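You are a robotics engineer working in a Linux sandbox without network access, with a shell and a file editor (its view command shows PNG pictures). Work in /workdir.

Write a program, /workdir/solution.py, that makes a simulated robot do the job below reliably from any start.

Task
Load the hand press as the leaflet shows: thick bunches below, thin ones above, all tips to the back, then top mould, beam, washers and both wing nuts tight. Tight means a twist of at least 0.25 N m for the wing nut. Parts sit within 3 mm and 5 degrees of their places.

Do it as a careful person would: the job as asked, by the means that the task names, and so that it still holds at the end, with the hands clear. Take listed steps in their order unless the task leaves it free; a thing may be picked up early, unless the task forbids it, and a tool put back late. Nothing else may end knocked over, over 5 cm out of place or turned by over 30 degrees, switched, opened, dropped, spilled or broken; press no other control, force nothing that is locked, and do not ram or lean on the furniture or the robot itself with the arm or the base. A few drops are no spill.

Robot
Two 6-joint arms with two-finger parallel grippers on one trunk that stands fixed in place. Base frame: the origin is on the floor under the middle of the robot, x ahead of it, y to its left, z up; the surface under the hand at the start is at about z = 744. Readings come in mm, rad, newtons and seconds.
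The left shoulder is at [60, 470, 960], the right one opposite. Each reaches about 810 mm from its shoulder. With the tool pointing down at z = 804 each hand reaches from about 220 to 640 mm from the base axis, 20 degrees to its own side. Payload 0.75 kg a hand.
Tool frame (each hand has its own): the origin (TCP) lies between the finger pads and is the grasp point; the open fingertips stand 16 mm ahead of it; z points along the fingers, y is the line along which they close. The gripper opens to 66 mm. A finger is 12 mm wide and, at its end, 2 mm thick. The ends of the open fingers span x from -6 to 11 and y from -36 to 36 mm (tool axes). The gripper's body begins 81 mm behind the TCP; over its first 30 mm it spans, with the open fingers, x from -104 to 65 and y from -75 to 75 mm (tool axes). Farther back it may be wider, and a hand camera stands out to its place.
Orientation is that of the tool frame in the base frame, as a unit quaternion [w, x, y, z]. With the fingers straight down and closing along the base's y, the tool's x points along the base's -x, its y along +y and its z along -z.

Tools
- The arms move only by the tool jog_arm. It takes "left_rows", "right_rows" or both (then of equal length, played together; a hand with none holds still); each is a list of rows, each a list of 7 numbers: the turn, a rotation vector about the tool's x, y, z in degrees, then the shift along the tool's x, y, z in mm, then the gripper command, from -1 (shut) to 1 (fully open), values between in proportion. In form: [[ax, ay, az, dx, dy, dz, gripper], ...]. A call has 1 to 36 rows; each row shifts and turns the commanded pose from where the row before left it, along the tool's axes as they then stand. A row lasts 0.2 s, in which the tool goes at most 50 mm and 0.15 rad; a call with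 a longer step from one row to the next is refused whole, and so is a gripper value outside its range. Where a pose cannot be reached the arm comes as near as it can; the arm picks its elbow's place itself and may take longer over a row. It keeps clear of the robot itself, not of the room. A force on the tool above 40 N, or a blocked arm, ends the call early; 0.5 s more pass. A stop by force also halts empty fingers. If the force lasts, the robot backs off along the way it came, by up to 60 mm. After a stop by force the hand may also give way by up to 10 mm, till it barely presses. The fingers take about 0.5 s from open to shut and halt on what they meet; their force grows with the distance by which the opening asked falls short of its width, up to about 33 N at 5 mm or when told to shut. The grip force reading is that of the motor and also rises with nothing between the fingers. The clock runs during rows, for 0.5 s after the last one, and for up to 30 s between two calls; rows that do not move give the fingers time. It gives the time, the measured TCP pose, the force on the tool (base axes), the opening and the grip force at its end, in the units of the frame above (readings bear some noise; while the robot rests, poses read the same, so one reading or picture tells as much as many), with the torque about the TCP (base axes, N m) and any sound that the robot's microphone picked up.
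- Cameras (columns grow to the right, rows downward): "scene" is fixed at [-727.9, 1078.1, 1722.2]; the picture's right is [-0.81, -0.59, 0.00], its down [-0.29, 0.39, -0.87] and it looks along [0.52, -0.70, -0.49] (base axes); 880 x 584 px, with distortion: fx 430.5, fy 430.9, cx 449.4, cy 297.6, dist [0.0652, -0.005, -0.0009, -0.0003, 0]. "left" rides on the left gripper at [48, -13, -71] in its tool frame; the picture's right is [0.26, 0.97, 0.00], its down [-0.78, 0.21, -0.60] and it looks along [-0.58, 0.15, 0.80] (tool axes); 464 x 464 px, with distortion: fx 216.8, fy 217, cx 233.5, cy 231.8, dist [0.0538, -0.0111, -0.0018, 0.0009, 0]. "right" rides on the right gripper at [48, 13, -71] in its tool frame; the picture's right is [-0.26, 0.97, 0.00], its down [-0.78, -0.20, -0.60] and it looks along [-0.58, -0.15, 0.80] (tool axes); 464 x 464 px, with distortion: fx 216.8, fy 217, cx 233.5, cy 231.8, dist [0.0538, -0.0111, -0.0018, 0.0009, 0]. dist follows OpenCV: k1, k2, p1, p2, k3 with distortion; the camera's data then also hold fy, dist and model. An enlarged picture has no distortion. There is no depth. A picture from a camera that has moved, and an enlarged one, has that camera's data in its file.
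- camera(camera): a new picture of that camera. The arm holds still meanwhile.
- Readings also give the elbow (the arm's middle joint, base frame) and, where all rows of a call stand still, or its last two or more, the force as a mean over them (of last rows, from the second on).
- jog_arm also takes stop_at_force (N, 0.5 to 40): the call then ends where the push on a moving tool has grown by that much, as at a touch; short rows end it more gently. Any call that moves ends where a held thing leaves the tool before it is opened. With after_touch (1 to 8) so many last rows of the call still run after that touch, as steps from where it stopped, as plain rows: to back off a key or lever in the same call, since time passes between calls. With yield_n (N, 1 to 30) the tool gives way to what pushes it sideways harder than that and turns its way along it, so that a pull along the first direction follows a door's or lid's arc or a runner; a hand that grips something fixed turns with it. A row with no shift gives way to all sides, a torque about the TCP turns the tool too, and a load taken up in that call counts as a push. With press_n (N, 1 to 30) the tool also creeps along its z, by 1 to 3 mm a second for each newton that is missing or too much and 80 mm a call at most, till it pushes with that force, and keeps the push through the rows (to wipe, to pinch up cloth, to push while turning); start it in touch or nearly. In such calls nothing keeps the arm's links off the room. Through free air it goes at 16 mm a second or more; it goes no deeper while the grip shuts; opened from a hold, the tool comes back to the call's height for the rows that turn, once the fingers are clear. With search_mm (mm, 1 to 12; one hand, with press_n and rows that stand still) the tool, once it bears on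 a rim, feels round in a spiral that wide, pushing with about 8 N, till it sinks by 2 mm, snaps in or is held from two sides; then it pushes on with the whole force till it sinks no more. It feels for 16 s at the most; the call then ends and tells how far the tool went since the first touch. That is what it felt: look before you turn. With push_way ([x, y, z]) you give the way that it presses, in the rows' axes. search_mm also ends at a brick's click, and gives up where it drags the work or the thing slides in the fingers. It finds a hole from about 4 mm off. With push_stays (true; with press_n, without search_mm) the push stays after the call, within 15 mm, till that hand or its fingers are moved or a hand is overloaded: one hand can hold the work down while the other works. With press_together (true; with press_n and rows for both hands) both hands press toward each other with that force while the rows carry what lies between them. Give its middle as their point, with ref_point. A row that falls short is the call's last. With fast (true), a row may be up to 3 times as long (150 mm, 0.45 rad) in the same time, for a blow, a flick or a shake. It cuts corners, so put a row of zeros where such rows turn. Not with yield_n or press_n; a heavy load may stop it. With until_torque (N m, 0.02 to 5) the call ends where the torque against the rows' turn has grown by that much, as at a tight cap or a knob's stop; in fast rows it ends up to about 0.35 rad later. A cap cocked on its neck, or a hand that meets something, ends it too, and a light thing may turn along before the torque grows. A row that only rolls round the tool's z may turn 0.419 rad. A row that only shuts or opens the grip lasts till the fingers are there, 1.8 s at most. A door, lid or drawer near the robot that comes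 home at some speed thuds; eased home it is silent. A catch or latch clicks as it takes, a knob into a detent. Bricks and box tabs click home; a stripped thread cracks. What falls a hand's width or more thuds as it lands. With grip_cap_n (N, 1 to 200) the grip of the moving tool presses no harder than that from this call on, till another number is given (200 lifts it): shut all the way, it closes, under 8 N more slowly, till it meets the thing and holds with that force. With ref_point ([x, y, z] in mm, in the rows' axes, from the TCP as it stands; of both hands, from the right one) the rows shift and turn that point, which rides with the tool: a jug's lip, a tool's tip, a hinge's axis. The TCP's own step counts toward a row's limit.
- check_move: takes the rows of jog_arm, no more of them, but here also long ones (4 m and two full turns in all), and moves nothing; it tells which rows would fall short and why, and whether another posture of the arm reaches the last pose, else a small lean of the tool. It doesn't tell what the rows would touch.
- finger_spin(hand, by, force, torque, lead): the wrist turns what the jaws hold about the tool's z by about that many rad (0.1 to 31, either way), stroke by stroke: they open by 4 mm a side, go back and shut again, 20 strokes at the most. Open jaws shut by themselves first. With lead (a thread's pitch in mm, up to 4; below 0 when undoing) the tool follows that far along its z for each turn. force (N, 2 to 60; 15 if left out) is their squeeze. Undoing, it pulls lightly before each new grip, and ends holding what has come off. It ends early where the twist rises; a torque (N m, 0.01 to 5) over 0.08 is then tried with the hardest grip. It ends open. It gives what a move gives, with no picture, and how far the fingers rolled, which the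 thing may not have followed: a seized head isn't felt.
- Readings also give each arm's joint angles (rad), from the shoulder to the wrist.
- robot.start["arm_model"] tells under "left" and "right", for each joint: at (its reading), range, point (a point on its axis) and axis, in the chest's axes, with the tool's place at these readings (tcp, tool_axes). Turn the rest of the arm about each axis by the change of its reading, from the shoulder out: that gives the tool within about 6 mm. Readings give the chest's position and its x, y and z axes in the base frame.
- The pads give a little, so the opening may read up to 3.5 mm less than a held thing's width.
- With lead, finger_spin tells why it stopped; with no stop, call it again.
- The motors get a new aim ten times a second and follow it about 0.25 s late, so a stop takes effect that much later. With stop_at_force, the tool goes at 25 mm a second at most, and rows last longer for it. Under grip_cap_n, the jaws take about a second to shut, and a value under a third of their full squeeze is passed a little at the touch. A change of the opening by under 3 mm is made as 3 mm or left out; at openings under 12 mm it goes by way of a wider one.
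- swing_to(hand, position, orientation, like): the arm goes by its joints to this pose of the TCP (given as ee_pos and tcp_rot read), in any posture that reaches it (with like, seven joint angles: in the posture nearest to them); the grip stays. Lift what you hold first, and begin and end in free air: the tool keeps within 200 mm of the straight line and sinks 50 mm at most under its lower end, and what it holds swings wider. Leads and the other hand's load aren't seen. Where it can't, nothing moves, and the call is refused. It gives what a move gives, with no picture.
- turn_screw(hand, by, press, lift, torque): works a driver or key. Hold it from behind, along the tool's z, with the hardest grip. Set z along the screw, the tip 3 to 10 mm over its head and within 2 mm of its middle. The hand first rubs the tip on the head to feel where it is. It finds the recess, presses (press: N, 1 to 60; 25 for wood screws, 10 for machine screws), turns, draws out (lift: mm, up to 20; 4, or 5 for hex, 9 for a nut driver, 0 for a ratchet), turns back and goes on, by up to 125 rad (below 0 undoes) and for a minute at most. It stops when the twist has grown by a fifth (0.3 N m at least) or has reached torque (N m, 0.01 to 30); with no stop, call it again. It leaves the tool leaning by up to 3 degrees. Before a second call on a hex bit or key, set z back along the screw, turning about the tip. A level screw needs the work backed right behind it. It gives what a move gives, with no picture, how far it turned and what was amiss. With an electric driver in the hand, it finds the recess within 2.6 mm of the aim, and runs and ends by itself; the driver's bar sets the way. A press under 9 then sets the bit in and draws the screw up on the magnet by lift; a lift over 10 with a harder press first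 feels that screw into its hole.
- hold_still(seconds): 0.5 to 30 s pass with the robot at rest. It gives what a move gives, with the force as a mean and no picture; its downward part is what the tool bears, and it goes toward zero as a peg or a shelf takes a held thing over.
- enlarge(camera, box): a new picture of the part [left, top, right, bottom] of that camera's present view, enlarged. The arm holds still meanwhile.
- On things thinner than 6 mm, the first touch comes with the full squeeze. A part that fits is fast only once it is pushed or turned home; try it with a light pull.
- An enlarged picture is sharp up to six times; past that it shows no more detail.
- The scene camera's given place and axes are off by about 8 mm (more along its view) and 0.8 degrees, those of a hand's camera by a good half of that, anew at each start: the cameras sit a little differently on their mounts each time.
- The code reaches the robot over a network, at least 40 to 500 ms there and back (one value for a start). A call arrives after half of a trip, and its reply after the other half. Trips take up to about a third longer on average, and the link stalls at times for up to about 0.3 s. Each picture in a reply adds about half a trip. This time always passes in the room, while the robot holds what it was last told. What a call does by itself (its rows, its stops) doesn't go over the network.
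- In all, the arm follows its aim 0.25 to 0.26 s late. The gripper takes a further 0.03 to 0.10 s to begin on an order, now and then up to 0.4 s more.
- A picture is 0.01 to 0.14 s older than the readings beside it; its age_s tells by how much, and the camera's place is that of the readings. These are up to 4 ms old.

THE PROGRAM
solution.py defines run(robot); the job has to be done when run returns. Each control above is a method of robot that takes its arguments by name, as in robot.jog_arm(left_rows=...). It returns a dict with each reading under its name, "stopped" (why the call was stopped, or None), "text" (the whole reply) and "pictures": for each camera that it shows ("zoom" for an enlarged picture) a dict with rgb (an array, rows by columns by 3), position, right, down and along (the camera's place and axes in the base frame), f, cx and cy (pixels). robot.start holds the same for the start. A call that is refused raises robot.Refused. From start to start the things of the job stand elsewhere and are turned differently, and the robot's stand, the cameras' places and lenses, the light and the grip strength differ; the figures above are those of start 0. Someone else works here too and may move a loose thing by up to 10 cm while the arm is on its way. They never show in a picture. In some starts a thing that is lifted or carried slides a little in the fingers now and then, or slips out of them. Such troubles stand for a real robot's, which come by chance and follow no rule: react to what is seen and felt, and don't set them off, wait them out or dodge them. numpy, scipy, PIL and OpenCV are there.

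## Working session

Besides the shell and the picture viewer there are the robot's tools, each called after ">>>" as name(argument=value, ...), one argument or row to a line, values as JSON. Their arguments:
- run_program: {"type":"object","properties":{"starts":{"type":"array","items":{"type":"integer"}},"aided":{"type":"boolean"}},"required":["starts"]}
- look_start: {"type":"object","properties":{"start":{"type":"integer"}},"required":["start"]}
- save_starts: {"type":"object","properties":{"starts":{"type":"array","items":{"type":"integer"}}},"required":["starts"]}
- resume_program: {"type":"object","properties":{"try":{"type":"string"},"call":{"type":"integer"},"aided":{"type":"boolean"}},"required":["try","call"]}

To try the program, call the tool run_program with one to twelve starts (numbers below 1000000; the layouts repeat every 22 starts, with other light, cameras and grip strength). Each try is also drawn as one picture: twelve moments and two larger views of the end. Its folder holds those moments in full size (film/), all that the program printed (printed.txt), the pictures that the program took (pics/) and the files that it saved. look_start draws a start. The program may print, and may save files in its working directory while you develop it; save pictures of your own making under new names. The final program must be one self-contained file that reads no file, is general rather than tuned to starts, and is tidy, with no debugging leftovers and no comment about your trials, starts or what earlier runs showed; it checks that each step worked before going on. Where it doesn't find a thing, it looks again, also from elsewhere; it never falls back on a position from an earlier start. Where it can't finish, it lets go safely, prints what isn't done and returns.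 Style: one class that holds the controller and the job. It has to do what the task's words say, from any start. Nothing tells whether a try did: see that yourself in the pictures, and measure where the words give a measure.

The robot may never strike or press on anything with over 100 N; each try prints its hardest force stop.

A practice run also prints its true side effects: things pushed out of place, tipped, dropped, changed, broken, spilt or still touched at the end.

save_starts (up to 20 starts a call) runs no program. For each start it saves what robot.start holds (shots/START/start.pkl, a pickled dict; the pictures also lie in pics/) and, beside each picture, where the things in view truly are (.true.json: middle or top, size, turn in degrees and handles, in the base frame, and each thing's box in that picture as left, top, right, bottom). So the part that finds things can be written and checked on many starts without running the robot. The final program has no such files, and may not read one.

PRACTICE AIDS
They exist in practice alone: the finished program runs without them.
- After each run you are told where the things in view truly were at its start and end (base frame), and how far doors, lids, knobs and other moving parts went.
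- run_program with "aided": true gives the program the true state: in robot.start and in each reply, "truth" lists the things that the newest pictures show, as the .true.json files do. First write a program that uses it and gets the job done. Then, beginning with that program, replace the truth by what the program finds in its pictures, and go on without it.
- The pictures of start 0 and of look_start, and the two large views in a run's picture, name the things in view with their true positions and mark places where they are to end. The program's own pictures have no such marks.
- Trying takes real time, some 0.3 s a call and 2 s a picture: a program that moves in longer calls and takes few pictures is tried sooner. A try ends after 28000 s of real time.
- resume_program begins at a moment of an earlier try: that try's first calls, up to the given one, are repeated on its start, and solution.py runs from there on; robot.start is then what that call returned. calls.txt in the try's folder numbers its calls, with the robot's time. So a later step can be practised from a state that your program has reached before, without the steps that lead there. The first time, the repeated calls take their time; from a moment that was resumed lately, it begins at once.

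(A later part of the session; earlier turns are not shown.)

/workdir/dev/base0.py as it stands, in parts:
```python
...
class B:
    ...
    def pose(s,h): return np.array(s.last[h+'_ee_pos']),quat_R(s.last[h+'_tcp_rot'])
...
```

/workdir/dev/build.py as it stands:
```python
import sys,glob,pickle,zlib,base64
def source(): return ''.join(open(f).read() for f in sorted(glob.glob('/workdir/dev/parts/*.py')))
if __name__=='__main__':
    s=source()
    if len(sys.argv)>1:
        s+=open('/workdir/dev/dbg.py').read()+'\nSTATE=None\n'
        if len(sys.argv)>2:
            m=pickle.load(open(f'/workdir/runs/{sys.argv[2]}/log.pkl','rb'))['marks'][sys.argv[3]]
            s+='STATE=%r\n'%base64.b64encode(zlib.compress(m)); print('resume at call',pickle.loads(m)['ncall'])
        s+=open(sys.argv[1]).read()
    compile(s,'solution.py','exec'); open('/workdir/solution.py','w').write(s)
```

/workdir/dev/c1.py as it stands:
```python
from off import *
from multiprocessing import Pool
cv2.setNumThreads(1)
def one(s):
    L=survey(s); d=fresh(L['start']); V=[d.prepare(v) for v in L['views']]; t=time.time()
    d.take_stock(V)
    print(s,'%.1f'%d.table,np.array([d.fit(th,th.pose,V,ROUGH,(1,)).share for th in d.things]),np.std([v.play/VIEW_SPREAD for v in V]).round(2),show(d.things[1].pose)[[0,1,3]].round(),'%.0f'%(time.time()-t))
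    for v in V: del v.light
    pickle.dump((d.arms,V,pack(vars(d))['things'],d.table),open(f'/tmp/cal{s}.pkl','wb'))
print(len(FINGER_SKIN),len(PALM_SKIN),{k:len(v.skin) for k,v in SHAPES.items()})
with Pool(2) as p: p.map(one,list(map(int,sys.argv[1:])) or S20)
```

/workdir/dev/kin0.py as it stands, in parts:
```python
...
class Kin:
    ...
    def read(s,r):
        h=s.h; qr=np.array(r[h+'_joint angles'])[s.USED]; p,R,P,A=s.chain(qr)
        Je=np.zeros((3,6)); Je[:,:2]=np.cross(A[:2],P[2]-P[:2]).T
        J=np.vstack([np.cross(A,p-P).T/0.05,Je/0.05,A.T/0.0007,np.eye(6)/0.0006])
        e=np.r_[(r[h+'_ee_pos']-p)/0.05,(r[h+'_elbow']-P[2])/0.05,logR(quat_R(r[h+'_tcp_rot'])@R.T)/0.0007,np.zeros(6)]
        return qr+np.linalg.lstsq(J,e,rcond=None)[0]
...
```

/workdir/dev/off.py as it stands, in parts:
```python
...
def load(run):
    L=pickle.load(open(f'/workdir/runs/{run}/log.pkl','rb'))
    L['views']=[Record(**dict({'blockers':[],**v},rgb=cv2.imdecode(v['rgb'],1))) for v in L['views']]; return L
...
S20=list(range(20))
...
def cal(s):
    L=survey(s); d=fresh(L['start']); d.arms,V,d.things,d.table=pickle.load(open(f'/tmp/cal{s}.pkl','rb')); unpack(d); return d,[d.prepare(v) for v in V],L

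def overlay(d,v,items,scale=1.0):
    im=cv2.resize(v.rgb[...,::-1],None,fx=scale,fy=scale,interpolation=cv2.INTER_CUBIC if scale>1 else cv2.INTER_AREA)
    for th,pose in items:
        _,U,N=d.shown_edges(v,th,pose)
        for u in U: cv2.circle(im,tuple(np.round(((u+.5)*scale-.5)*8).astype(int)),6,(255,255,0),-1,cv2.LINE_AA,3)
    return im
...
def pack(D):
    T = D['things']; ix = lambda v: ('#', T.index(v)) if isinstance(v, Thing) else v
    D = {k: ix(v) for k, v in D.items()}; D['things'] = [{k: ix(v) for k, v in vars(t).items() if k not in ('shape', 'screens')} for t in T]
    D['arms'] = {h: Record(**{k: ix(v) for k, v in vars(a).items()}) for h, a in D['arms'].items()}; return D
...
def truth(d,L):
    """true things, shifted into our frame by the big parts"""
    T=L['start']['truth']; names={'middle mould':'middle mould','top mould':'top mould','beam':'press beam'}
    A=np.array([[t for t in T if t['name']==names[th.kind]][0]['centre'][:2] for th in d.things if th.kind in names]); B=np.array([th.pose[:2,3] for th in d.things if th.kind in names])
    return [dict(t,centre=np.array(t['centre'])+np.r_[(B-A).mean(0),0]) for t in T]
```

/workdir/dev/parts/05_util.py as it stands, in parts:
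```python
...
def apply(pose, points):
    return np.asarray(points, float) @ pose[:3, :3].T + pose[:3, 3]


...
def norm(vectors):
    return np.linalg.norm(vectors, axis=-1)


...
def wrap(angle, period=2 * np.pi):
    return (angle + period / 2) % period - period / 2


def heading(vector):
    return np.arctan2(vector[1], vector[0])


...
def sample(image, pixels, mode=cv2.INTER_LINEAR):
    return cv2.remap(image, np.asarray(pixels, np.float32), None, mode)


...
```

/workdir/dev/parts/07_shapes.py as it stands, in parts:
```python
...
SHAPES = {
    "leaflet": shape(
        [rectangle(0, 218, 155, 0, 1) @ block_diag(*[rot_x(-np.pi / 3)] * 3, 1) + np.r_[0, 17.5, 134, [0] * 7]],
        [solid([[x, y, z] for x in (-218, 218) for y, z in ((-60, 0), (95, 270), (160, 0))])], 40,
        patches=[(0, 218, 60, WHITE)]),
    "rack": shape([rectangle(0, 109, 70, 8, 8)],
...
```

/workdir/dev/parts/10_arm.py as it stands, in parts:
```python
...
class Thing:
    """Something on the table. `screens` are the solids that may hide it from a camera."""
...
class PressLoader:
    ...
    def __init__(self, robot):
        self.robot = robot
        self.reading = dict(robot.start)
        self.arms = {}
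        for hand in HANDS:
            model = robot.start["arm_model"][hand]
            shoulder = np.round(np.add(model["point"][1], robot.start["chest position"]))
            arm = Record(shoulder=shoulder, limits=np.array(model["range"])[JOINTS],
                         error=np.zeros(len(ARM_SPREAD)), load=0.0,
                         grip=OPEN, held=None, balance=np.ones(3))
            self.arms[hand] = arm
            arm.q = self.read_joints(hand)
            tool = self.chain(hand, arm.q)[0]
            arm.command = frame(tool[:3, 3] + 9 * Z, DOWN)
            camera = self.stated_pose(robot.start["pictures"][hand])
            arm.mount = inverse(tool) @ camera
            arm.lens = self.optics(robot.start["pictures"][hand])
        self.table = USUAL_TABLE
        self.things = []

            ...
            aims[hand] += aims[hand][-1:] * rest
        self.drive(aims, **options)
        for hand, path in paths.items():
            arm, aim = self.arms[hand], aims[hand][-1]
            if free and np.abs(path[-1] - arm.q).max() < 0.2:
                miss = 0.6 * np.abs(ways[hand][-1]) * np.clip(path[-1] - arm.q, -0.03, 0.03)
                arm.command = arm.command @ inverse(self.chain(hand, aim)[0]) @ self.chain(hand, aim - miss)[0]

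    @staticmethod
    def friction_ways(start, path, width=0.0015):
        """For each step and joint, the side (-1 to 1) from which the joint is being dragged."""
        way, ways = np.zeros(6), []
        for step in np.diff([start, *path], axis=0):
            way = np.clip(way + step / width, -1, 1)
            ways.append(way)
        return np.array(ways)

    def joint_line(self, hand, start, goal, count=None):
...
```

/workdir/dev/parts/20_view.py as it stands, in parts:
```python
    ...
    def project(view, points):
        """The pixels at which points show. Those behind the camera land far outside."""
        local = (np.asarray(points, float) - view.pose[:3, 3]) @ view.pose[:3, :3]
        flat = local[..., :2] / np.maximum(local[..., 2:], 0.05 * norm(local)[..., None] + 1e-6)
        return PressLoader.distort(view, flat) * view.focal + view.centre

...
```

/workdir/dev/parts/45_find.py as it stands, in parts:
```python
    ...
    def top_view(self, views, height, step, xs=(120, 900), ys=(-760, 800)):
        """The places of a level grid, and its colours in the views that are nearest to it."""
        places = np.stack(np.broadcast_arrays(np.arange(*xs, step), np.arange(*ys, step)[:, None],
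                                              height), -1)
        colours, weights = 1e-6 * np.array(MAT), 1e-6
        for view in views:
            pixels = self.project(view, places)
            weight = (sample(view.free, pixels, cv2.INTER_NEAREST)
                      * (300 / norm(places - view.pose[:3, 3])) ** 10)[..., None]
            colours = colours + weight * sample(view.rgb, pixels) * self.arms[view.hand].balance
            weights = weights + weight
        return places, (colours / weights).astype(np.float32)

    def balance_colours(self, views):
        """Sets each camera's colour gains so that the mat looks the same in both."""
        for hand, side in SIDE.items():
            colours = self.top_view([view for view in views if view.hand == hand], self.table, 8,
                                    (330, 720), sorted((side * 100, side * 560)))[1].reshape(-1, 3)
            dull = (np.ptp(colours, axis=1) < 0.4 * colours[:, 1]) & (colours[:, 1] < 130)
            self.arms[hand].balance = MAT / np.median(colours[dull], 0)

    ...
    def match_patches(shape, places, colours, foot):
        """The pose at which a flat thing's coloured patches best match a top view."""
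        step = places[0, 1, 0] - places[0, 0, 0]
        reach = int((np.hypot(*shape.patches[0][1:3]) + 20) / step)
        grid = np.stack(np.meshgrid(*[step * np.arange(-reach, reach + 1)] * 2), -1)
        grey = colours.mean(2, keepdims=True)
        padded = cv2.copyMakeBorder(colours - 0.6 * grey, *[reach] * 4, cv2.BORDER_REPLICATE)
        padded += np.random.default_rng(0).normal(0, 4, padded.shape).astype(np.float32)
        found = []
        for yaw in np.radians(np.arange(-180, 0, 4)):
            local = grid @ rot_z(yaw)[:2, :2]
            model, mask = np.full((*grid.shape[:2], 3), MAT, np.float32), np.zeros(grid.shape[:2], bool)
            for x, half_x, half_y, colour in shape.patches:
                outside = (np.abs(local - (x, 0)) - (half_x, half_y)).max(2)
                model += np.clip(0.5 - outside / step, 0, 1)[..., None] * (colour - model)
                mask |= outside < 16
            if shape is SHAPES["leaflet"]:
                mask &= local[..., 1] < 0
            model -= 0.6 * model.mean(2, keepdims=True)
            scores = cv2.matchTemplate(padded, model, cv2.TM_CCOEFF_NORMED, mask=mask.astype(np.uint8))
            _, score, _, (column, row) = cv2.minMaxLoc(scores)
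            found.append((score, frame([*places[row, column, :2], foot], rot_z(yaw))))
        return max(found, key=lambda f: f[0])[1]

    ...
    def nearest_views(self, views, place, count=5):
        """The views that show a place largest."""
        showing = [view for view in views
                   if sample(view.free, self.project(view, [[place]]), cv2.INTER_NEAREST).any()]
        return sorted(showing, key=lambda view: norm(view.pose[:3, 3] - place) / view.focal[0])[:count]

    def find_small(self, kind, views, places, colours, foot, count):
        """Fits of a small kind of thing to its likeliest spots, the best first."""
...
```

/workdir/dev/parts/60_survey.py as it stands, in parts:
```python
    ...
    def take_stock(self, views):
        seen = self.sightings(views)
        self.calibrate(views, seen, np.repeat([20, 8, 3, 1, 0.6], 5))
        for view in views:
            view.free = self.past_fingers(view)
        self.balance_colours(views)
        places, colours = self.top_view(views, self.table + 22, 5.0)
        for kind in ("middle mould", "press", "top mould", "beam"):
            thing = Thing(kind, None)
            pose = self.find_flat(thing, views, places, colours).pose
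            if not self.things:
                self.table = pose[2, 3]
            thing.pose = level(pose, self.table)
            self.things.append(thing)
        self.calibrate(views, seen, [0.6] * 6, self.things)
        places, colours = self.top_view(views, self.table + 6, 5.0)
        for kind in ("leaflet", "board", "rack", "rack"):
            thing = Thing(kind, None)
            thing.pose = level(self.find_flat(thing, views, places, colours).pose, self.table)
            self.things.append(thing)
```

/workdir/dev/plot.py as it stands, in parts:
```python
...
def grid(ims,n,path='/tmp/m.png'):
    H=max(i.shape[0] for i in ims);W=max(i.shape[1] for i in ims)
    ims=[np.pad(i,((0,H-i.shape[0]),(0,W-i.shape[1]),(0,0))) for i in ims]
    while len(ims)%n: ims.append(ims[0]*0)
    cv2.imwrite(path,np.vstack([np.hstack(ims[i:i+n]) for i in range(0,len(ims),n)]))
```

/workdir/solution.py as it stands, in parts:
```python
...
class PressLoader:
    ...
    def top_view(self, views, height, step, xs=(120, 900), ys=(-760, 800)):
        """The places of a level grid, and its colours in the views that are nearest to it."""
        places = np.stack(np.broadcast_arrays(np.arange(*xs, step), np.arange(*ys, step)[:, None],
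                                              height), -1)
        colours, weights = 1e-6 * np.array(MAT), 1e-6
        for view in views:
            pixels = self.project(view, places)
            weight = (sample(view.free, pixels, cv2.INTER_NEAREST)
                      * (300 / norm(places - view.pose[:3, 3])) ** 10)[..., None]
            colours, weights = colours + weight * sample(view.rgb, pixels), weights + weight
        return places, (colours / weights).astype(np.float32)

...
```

View /tmp/m.png

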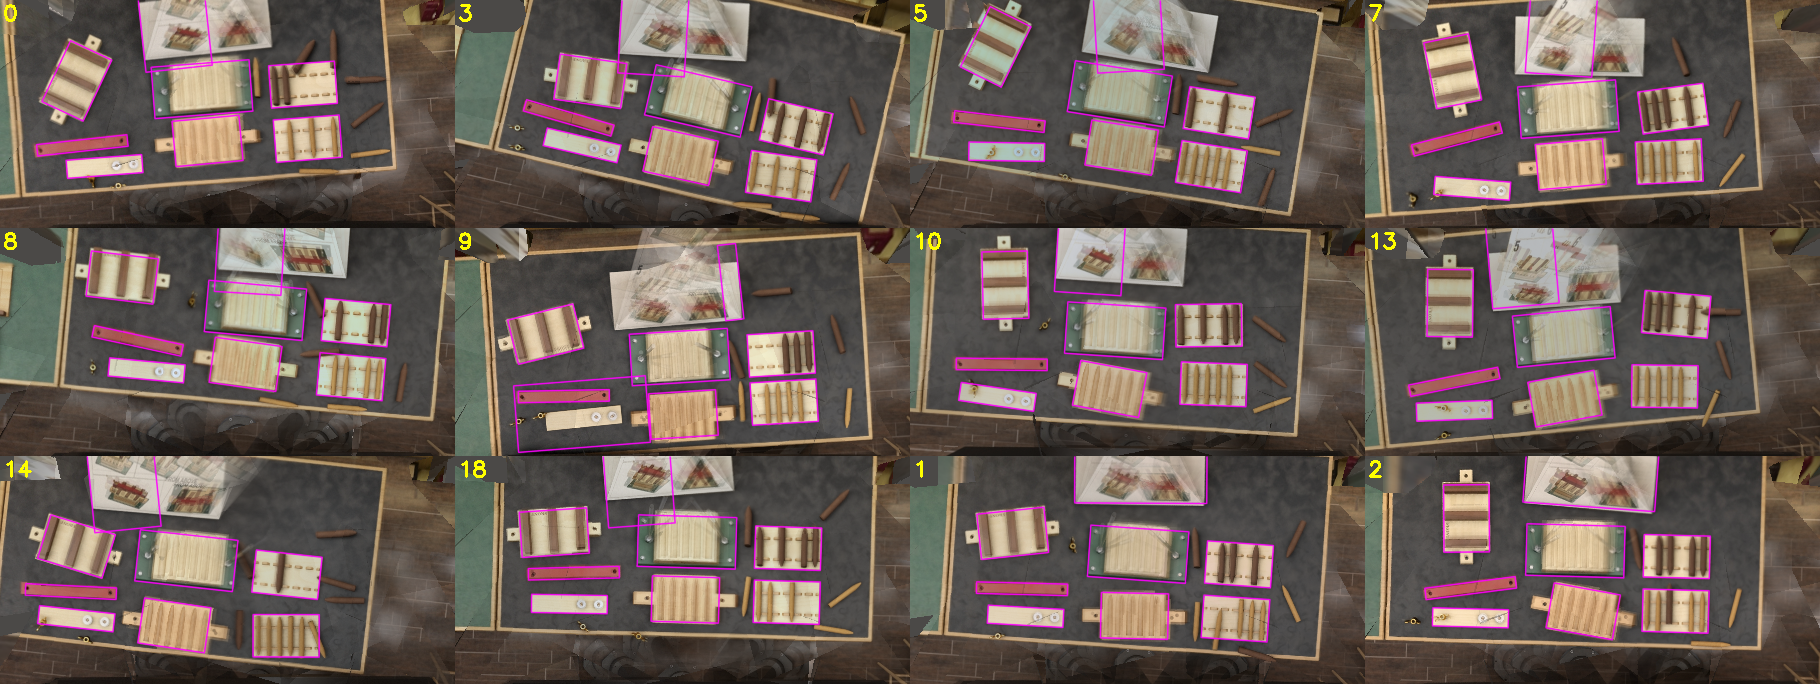

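```bash
cd /workdir/dev; python3 - <<'E'
p='parts/45_find.py'; s=open(p).read()
i=s.index("    def balance_colours"); j=s.index("    @staticmethod\n    def match_patches"); s=s[:i]+s[j:]
s=s.replace('''            colours = colours + weight * sample(view.rgb, pixels) * self.arms[view.hand].balance
            weights = weights + weight
''','''            colours, weights = colours + weight * sample(view.rgb, pixels), weights + weight
''')
s=s.replace('''        found = []
        for yaw in np.radians(np.arange(-180, 0, 4)):''','''        found, upright = [], shape is SHAPES["leaflet"]
        for yaw in np.radians(np.arange(-120, -56, 4) if upright else np.arange(-180, 0, 4)):''').replace('''if shape is SHAPES["leaflet"]:''','if upright:')
open(p,'w').write(s)
p='parts/10_arm.py'; s=open(p).read(); s=s.replace(", balance=np.ones(3))",")"); open(p,'w').write(s)
p='parts/60_survey.py'; s=open(p).read(); s=s.replace("        self.balance_colours(views)\n","")
s=s.replace('''        places, colours = self.top_view(views, self.table + 6, 5.0)
        for kind in ("leaflet", "board", "rack", "rack"):
''','''        self.middle, self.press, self.top, self.beam = self.things
        for kind in ("leaflet", "board", "rack", "rack"):
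            near = self.press.pose[0, 3] if kind == "leaflet" else 120
            places, colours = self.top_view(views, self.table + 6, 5.0, (near, near + 780))
''')
open(p,'w').write(s)
s=open('c1.py').read().replace("pickle.dump((d.arms,V,pack(vars(d))['things'],d.table)","pickle.dump((V,pack({k:v for k,v in vars(d).items() if k not in ('robot','reading')}))"); open('c1.py','w').write(s)
s=open('off.py').read().replace("d.arms,V,d.things,d.table=pickle.load(open(f'/tmp/cal{s}.pkl','rb'));","V,D=pickle.load(open(f'/tmp/cal{s}.pkl','rb')); d.__dict__.update(D);"); open('off.py','w').write(s)
E
python3 c1.py | cut -c1-60
cat > c12.py <<'E'
from off import *
from multiprocessing import Pool
cv2.setNumThreads(1)
def one(s):
    d,V,L=cal(s); T=truth(d,L); t0=time.time(); P,C=d.top_view(V,d.table+14,2.); out=str(s); d.dbg=[]
    for k in ('thick bunch','thin bunch'):
        F=d.find_small(k,V,P,C,d.table+4,14); good=[];bad=[]
        for f in F:
            t=min((t for t in T if t['name']==k),key=lambda t:norm(t['centre']-f.pose[:3,3])); e=t['centre']-f.pose[:3,3]; a=np.degrees(wrap(heading(f.pose[:,1])-np.radians(t['yaw'])))
            if f.room>-4: (good if norm(e)<7 and abs(a)<5 else bad).append([f.spot,f.share,f.met,norm(e),abs(a)])
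        good=np.array(good); bad=sorted(bad,key=lambda b:-b[0]*b[1])
        out+=f' | {len(good)} {good.min(0)[:3]} {good.max(0)[3:]} bad {np.array(bad[:1]).ravel()}'
    print(' '.join(out.split()),'%.0f'%(time.time()-t0),flush=True)
with Pool(2) as p: p.map(one,list(map(int,sys.argv[1:])) or S20)
E
python3 c12.py
```

```text
185 315 {'leaflet': 278, 'rack': 96, 'board': 56, 'press': 2
3 747.1 [0.99 0.93 0.99 1.   0.6  0.97 0.65 0.81] 0.31 [ 568
4 736.0 [0.99 0.95 0.98 0.98 0.81 0.98 0.58 0.91] 0.33 [539.
5 733.3 [0.99 0.93 0.94 1.   0.8  0.99 0.81 0.93] 0.29 [591.
9 732.5 [0.99 0.94 0.99 0.98 0.73 0.96 0.57 0.91] 0.33 [475.
10 744.7 [0.99 0.93 0.96 0.99 0.72 1.   0.84 0.62] 0.44 [562
11 748.5 [0.99 0.93 0.99 1.   0.6  0.97 0.53 0.78] 0.34 [540
12 734.9 [0.99 0.92 0.99 0.99 0.66 1.   0.78 0.85] 0.37 [637
13 740.6 [0.99 0.91 0.88 0.99 0.64 1.   0.82 0.84] 0.3 [541.
14 743.8 [0.98 0.93 0.98 1.   0.6  0.97 0.89 0.7 ] 0.31 [555
18 743.1 [0.98 0.92 0.97 1.   0.67 0.99 0.66 0.88] 0.32 [617
19 731.4 [0.99 0.92 0.99 0.99 0.7  0.98 0.65 0.91] 0.28 [558
0 745.0 [0.98 0.92 0.96 1.   0.52 0.92 0.76 0.79] 0.32 [606.
1 732.2 [0.98 0.93 0.98 1.   0.8  0.98 0.65 0.94] 0.38 [576.
2 731.0 [0.98 0.93 0.96 1.   0.81 0.97 0.84 0.78] 0.31 [588.
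6 734.3 [0.92 0.92 0.98 0.98 0.75 1.   0.63 0.89] 0.42 [516.
7 734.4 [0.91 0.94 0.93 0.98 0.7  0.93 0.79 0.91] 0.31 [540.
8 738.0 [0.95 0.92 0.98 1.   0.64 0.99 0.5  0.78] 0.32 [629.
15 750.4 [0.99 0.92 0.99 0.99 0.75 0.96 0.74 0.81] 0.36 [555
16 734.2 [0.99 0.94 0.98 0.99 0.6  0.99 0.6  0.84] 0.51 [531
17 732.1 [0.98 0.92 0.97 0.99 0.85 0.96 0.82 0.92] 0.62 [601
0 | 3 [ 0.75 0.66 225. ] [6.96 1.07] bad [ 0.84 0.76 209. 7.46 0.32] | 4 [ 0.8 0.67 240. ] [6.61 1.13] bad [ 0.83 0.88 321. 7.43 0.4 ] 4
3 | 1 [ 0.6 0.67 179. ] [5.1 0.1] bad [ 0.57 0.84 274. 7.34 0.07] | 4 [ 0.46 0.7 262. ] [6.96 0.93] bad [ 0.5 0.92 272. 7.98 0.26] 4
1 | 5 [ 0.27 0.69 258. ] [4. 0.31] bad [ 0.26 0.44 130. 717.12 94.45] | 6 [ 0.58 0.79 242. ] [5.21 0.91] bad [ 0.37 0.82 126. 821.44 0.77] 4
4 | 5 [ 0.8 0.65 228. ] [2.34 1.64] bad [ 0.3 0.32 83. 76.47 1.15] | 5 [ 0.74 0.74 243. ] [3.53 0.83] bad [ 0.4 0.68 67. 806.75 66.92] 4
5 | 4 [ 0.52 0.58 221. ] [2.63 1.39] bad [ 0.72 0.59 194. 22.96 0.01] | 5 [ 0.52 0.71 217. ] [2.94 0.26] bad [] 4
2 | 5 [ 0.75 0.83 234. ] [4.15 0.7 ] bad [ 0.3 0.29 16. 502.78 31.1 ] | 5 [ 0.73 0.78 237. ] [5.17 0.5 ] bad [] 5
6 | 5 [ 0.51 0.77 277. ] [5.67 2.93] bad [ 0.32 0.43 60. 479.23 171.93] | 5 [ 0.58 0.91 272. ] [1.85 0.54] bad [ 0.51 0.53 105. 819.04 86.54] 4
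9 | 6 [ 0.74 0.53 199. ] [3.83 1.52] bad [ 0.31 0.34 104. 79.51 13.05] | 6 [ 0.71 0.7 198. ] [3.22 0.59] bad [ 0.5 0.75 210. 189.18 89.34] 5
10 | 2 [ 0.58 0.86 235. ] [6.82 0.58] bad [ 0.73 0.79 255. 9.39 2.2 ] | 5 [ 0.54 0.87 242. ] [6.97 1.06] bad [ 0.86 0.76 244. 8.78 0.91] 5
12 | 3 [ 0.7 0.81 257. ] [2.35 0.55] bad [ 0.71 0.64 228. 15.17 6.79] | 6 [ 0.84 0.85 264. ] [2.88 0.65] bad [] 4
11 | 6 [ 0.54 0.54 165. ] [6.89 2.33] bad [ 0.33 0.72 61. 630.33 137.93] | 6 [ 0.51 0.75 268. ] [4.15 0.53] bad [] 4
13 | 5 [ 0.74 0.63 193. ] [2.25 2.41] bad [ 0.4 0.54 52. 665.09 90.78] | 6 [ 0.82 0.76 259. ] [4.1 0.32] bad [ 0.4 0.28 60. 382.8 113.41] 5
15 | 6 [ 0.67 0.62 202. ] [6.34 1.01] bad [ 0.36 0.43 116. 687.41 106.37] | 6 [ 0.71 0.75 237. ] [5.92 0.74] bad [ 0.47 0.57 54. 743.91 90.48] 4
14 | 3 [ 0.74 0.66 228. ] [2.71 3.07] bad [ 0.84 0.76 200. 11.2 5.96] | 6 [ 0.72 0.78 254. ] [3.57 0.24] bad [] 4
18 | 6 [ 0.63 0.59 218. ] [6.05 0.89] bad [ 0.32 0.44 148. 368.74 89.27] | 4 [ 0.61 0.8 272. ] [3.34 0.67] bad [] 4
19 | 5 [ 0.73 0.44 154. ] [4.16 1.39] bad [ 0.44 0.32 42. 252.64 112.63] | 6 [ 0.71 0.83 260. ] [6.09 0.43] bad [ 0.39 0.69 110. 954.08 0.94] 4multiprocessing.pool.RemoteTraceback: 
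"""
Traceback (most recent call last):
  File "/workdir/dev/c12.py", line 12, in one
    out+=f' | {len(good)} {good.min(0)[:3]} {good.max(0)[3:]} bad {np.array(bad[:1]).ravel()}'
                           ~~~~~~~~^^^
ValueError: zero-size array to reduction operation minimum which has no identity
"""

The above exception was the direct cause of the following exception:

Traceback (most recent call last):
  File "/workdir/dev/c12.py", line 14, in <module>
    with Pool(2) as p: p.map(one,list(map(int,sys.argv[1:])) or S20)
                       ~~~~~^^^^^^^^^^^^^^^^^^^^^^^^^^^^^^^^^^^^^^^^
ValueError: zero-size array to reduction operation minimum which has no identity
```

```bash
cd /workdir/dev; cat > c12.py <<'E'
from off import *
from multiprocessing import Pool
cv2.setNumThreads(1)
def one(s):
    d,V,L=cal(s); T=truth(d,L); t0=time.time(); P,C=d.top_view(V,d.table+14,2.); out=str(s); d.dbg=[]; M=[]; ims=[]
    for k in ('thick bunch','thin bunch'):
        F=d.find_small(k,V,P,C,d.table+4,14); used=[]
        for t in T:
            if t['name']==k: f=min(F,key=lambda f:norm(t['centre']-f.pose[:3,3])); M.append((t,f)); used.append(id(f))
        bad=sorted([f for f in F if id(f) not in used and f.room>-4],key=lambda f:-f.spot*f.met)
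        out+=' | good %.0f bad %.0f'%(min(f.spot*f.met for t,f in M if t['name']==k),bad[0].spot*bad[0].met if bad else 0)
    A=np.array([t['centre'] for t,f in M]); B=np.array([f.pose[:3,3] for t,f in M]); w=np.ones(len(A))
    for _ in range(5):
        a,b=w@A/w.sum(),w@B/w.sum(); R=Rotation.align_vectors(B-b,A-a,w)[0]; E=B-b-R.apply(A-a); w=1/(1+norm(E)**2)
    out+=' med %.1f'%np.median(norm(E))
    for (t,f),e in zip(M,E):
        an=np.degrees(wrap(heading(f.pose[:,1])-np.radians(t['yaw'])))
        if norm(e)>2.5 or abs(an)>3 or f.room<-4:
            out+=f"\n   {t['name']} {t['centre'].round()} {(e@f.pose[:3,:3]).round(1)} {an:.0f} spot {f.spot:.2f} share {f.share:.2f} {f.met} room {f.room:.1f}"
            v=d.nearest_views(V,t['centre'])[0]; u=d.project(v,t['centre']); im=cv2.getRectSubPix(overlay(d,v,[(Thing(t['name'],None),f.pose)],2),(220,220),tuple(u*2)); cv2.putText(im,str(s),(3,20),0,.7,(0,255,255),2); ims.append(im)
    print(out,flush=True); return ims
with Pool(2) as p: ims=sum(p.map(one,list(map(int,sys.argv[1:])) or S20,1),[])
if ims: grid(ims[:32],8)
E
python3 c12.py
```

```text
1 | good 51 bad 34 | good 155 bad 47 med 1.1
   thick bunch [ 628. -471.  741.] [ 0.5 -1.9 -4.2] 0 spot 0.29 share 0.56 175 room -5.6
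   thin bunch [ 419. -457.  739.] [-0.1  0.3 -2.6] 0 spot 0.58 share 0.87 325 room -3.5
0 | good 153 bad 21 | good 170 bad 28 med 0.7
   thin bunch [ 387. -423.  752.] [-0.2 -0.3 -1.6] 0 spot 0.91 share 0.63 186 room -5.1
2 | good 90 bad 5 | good 173 bad 0 med 1.1
   thick bunch [ 586. -100.  740.] [-11.7   7.4  -5.5] -8 spot 0.81 share 0.44 112 room -8.2
   thick bunch [ 563. -284.  748.] [-0.2 -4.9  0. ] 0 spot 0.77 share 0.86 308 room -3.9
   thin bunch [ 388. -134.  746.] [-0.4 -2.7  0.4] 0 spot 0.74 share 0.85 244 room -3.6
   thin bunch [ 393. -420.  738.] [ 1.  -1.  -4.5] 0 spot 0.94 share 0.83 273 room -4.5
3 | good 108 bad 39 | good 120 bad 82 med 1.2
   thick bunch [ 528. -527.  756.] [ 2.2  1.6 -0.9] -2 spot 0.72 share 0.56 212 room -5.6
   thick bunch [ 469. -415.  764.] [ 0.2 -0.5  2.6] -0 spot 0.57 share 0.84 274 room -3.3
   thin bunch [ 337. -190.  762.] [-0.3 -5.8  0.4] -0 spot 0.46 share 0.82 277 room -3.3
   thin bunch [ 535. -193.  754.] [-1.5  1.6 -2.3] -1 spot 0.78 share 0.70 269 room -3.4
4 | good 172 bad 25 | good 190 bad 63 med 0.8
   thick bunch [ 600. -417.  746.] [ 0.1 -1.9 -2.1] -1 spot 0.88 share 0.59 195 room -4.1
   thin bunch [ 389. -470.  744.] [-0.4 -0.5 -3.5] 0 spot 0.96 share 0.87 309 room -4.4
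   thin bunch [ 390. -127.  744.] [ 1.9 -0.2 -2.6] -1 spot 0.81 share 0.74 260 room -2.9
5 | good 135 bad 45 | good 145 bad 0 med 1.1
   thick bunch [ 286. -380.  743.] [ -0.9 -19.1  11.6] -0 spot 0.72 share 0.59 194 room 9.0
   thick bunch [ 513. -404.  743.] [-0.3  0.7 -0.1] -178 spot 0.68 share 0.60 199 room -10.5
   thin bunch [ 365. -105.  749.] [36.4  0.6 -1.2] 180 spot 0.52 share 0.93 304 room -3.4
6 | good 146 bad 45 | good 167 bad 54 med 1.2
   thick bunch [ 528. -134.  751.] [ 1.2 -4.6 -0.5] -1 spot 0.51 share 0.88 326 room -3.9
   thick bunch [ 629. -120.  743.] [3.4 0.7 1.5] -3 spot 0.60 share 0.77 286 room -1.2
   thick bunch [ 577. -403.  743.] [ 1.9 -0.8 -0.5] -1 spot 0.66 share 0.65 220 room -4.3
   thin bunch [ 415. -404.  741.] [ 0.1 -1.1 -2.7] -0 spot 0.86 share 0.83 277 room -5.1
7 | good 86 bad 23 | good 76 bad 0 med 5.4
   thick bunch [ 530. -128.  751.] [ 0.9 -4.5  1.8] -1 spot 0.39 share 0.90 345 room -3.6
   thick bunch [ 712. -242.  743.] [ 0.5  0.8 -5.7] -0 spot 0.56 share 0.66 248 room -2.1
   thin bunch [ 363. -114.  749.] [-112.7   40.6  -20.1] -89 spot 0.50 share 0.46 182 room -15.9
   thin bunch [ 364. -150.  749.] [-110.6  -34.3  -25.2] 91 spot 0.55 share 0.39 138 room -20.7
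   thin bunch [ 366. -186.  749.] [-110.2    1.7  -27.6] 91 spot 0.55 share 0.39 138 room -20.7
   thin bunch [ 368. -222.  749.] [-109.8   37.6  -29.9] -89 spot 0.55 share 0.39 138 room -20.7
   thin bunch [ 337. -410.  741.] [ 0.2 -0.2 -0.6] -0 spot 0.68 share 0.88 252 room -4.1
   thin bunch [ 371. -294.  749.] [-107.8  -39.3  -24.7] 91 spot 0.51 share 0.53 167 room -11.5
8 | good 71 bad 15 | good 65 bad 23 med 120.4
   thick bunch [ 665. -242.  751.] [ 1.7  2.7 -0.4] 0 spot 0.36 share 0.69 258 room -2.6
   thick bunch [ 595. -322.  756.] [-41.   99.9   7. ] 30 spot 0.36 share 0.69 258 room -2.6
   thick bunch [ 393. -527.  748.] [-0.2  0.6  0.1] 0 spot 0.34 share 0.56 208 room -6.5
   thick bunch [ 487. -259.  756.] [1.7 0.9 1.7] 0 spot 0.35 share 0.67 243 room -1.6
   thick bunch [ 585. -430.  756.] [-77.4 181.1  -8.6] 101 spot 0.35 share 0.67 243 room -1.6
   thick bunch [ 582. -465.  756.] [  94.7 -174.1   -9.9] 175 spot 0.34 share 0.56 208 room -6.5
   thin bunch [ 308. -347.  745.] [ 16.4 116.6 -13.8] 0 spot 0.47 share 0.50 137 room -19.3
   thin bunch [ 416. -306.  753.] [-112.1   82.1  -26.3] 91 spot 0.52 share 0.43 165 room -15.9
   thin bunch [ 412. -342.  753.] [-110.9  118.3  -25.3] 91 spot 0.52 share 0.43 165 room -15.9
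   thin bunch [ 326. -120.  745.] [ -9.1 -96.8 -13.4] -174 spot 0.52 share 0.43 165 room -15.9
   thin bunch [ 406. -414.  753.] [120.   58.2  -8.7] -90 spot 0.47 share 0.50 137 room -19.3
   thin bunch [ 403. -449.  753.] [119.9  23.1  -7. ] -90 spot 0.47 share 0.50 137 room -19.3
9 | good 175 bad 32 | good 173 bad 105 med 1.6
   thick bunch [ 688. -248.  742.] [-2.5  0.9 -0.5] -0 spot 0.89 share 0.73 247 room 0.2
   thick bunch [ 467. -129.  742.] [-1.8  0.5 -2.6] 2 spot 0.86 share 0.63 216 room -2.5
   thin bunch [ 332. -148.  740.] [-0.3 -1.1 -2.2] -0 spot 0.87 share 0.70 198 room -2.7
10 | good 140 bad 30 | good 144 bad 62 med 0.5
   thick bunch [583. -99. 763.] [ 0.4 -5.   0. ] -0 spot 0.55 share 0.88 319 room -3.2
   thick bunch [ 422. -393.  755.] [ 0.7 -0.9 -2.5] -1 spot 0.69 share 0.83 247 room -4.0
   thin bunch [ 393. -113.  761.] [-1.  -2.8  0.7] -1 spot 0.57 share 0.90 321 room -3.3
11 | good 120 bad 34 | good 146 bad 0 med 1.0
   thick bunch [ 742. -385.  764.] [ 3.1 -1.3 -2.6] 2 spot 0.73 share 0.54 165 room -3.4
12 | good 105 bad 46 | good 221 bad 0 med 1.0
   thick bunch [ 411. -113.  745.] [-12.7  -0.8  -2.8] 1 spot 0.71 share 0.58 148 room -3.7
   thick bunch [ 598. -138.  745.] [15.6  1.5  0.8] -7 spot 0.71 share 0.64 228 room -1.3
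   thick bunch [ 413. -437.  745.] [ 0.   0.2 -5.2] 1 spot 0.71 share 0.88 268 room -6.6
   thin bunch [ 413. -154.  751.] [-0.9 -3.2  0.5] -0 spot 0.84 share 0.85 264 room -3.5
13 | good 164 bad 54 | good 227 bad 24 med 0.8
   thick bunch [ 460. -386.  750.] [-1.8 -1.7 -0.9] 1 spot 0.85 share 0.62 207 room -4.9
   thin bunch [378. -99. 756.] [-0.6 -2.8  0.8] 0 spot 0.82 share 0.91 333 room -3.6
14 | good 168 bad 0 | good 204 bad 0 med 1.1
   thick bunch [552.  -7. 764.] [-1.5  0.3  0. ] 3 spot 0.74 share 0.66 228 room -0.3
   thick bunch [ 423. -336.  754.] [  0.8 -13.3  -4.7] 1 spot 0.89 share 0.78 258 room -10.0
   thick bunch [325.  11. 754.] [ 0.5 -0.6 -3.3] -3 spot 0.91 share 0.52 198 room -7.6
   thick bunch [ 640. -313.  754.] [ 5.7  2.3 12.1] -6 spot 0.84 share 0.76 200 room -2.5
15 | good 140 bad 42 | good 182 bad 36 med 1.1
16 | good 80 bad 31 | good 68 bad 48 med 3.3
   thick bunch [ 625. -487.  743.] [ 2.8  0.9 -2.9] -0 spot 0.47 share 0.50 170 room -4.8
   thin bunch [ 351. -252.  749.] [-108.9  -80.4  -33.7] -88 spot 0.52 share 0.42 129 room -15.1
   thin bunch [ 246. -239.  741.] [ -6.2 -98.3 -14. ] -179 spot 0.52 share 0.42 129 room -15.1
   thin bunch [ 351. -324.  749.] [-105.5   -8.5  -33.3] 92 spot 0.52 share 0.42 129 room -15.1
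   thin bunch [ 352. -360.  749.] [-104.8   27.6  -33.2] -88 spot 0.52 share 0.42 129 room -15.1
   thin bunch [ 391. -550.  741.] [-0.5  0.2 -0.4] 0 spot 0.62 share 0.72 234 room -4.1
   thin bunch [ 352. -432.  749.] [-104.3    3.3    1. ] 92 spot 0.56 share 0.45 134 room -6.7
17 | good 155 bad 29 | good 195 bad 0 med 0.9
   thick bunch [ 560. -114.  750.] [ 1.6 -3.9  2.1] 1 spot 0.74 share 0.90 351 room -3.2
   thick bunch [ 354. -388.  742.] [ 1.5 -0.7 -4.3] 1 spot 0.88 share 0.68 176 room -7.8
   thin bunch [ 275. -300.  740.] [0.6 0.3 3.6] 0 spot 0.71 share 0.85 299 room -1.0
18 | good 162 bad 48 | good 174 bad 0 med 1.0
   thick bunch [ 601. -210.  761.] [ 0.6 -5.7  0.3] 0 spot 0.63 share 0.85 258 room -3.9
   thin bunch [ 436. -162.  751.] [ 2.2 -0.  -2.8] -0 spot 0.81 share 0.71 230 room -4.4
   thin bunch [ 327. -451.  751.] [-0.2 -0.7 -0.6] -1 spot 0.84 share 0.76 227 room -4.2
19 | good 136 bad 36 | good 192 bad 42 med 1.1
   thick bunch [ 442. -443.  741.] [-2.4  0.1  0.4] 1 spot 0.88 share 0.56 163 room -4.8
   thick bunch [ 391. -535.  741.] [3.2 0.1 0.7] -0 spot 0.88 share 0.44 154 room -0.8
```

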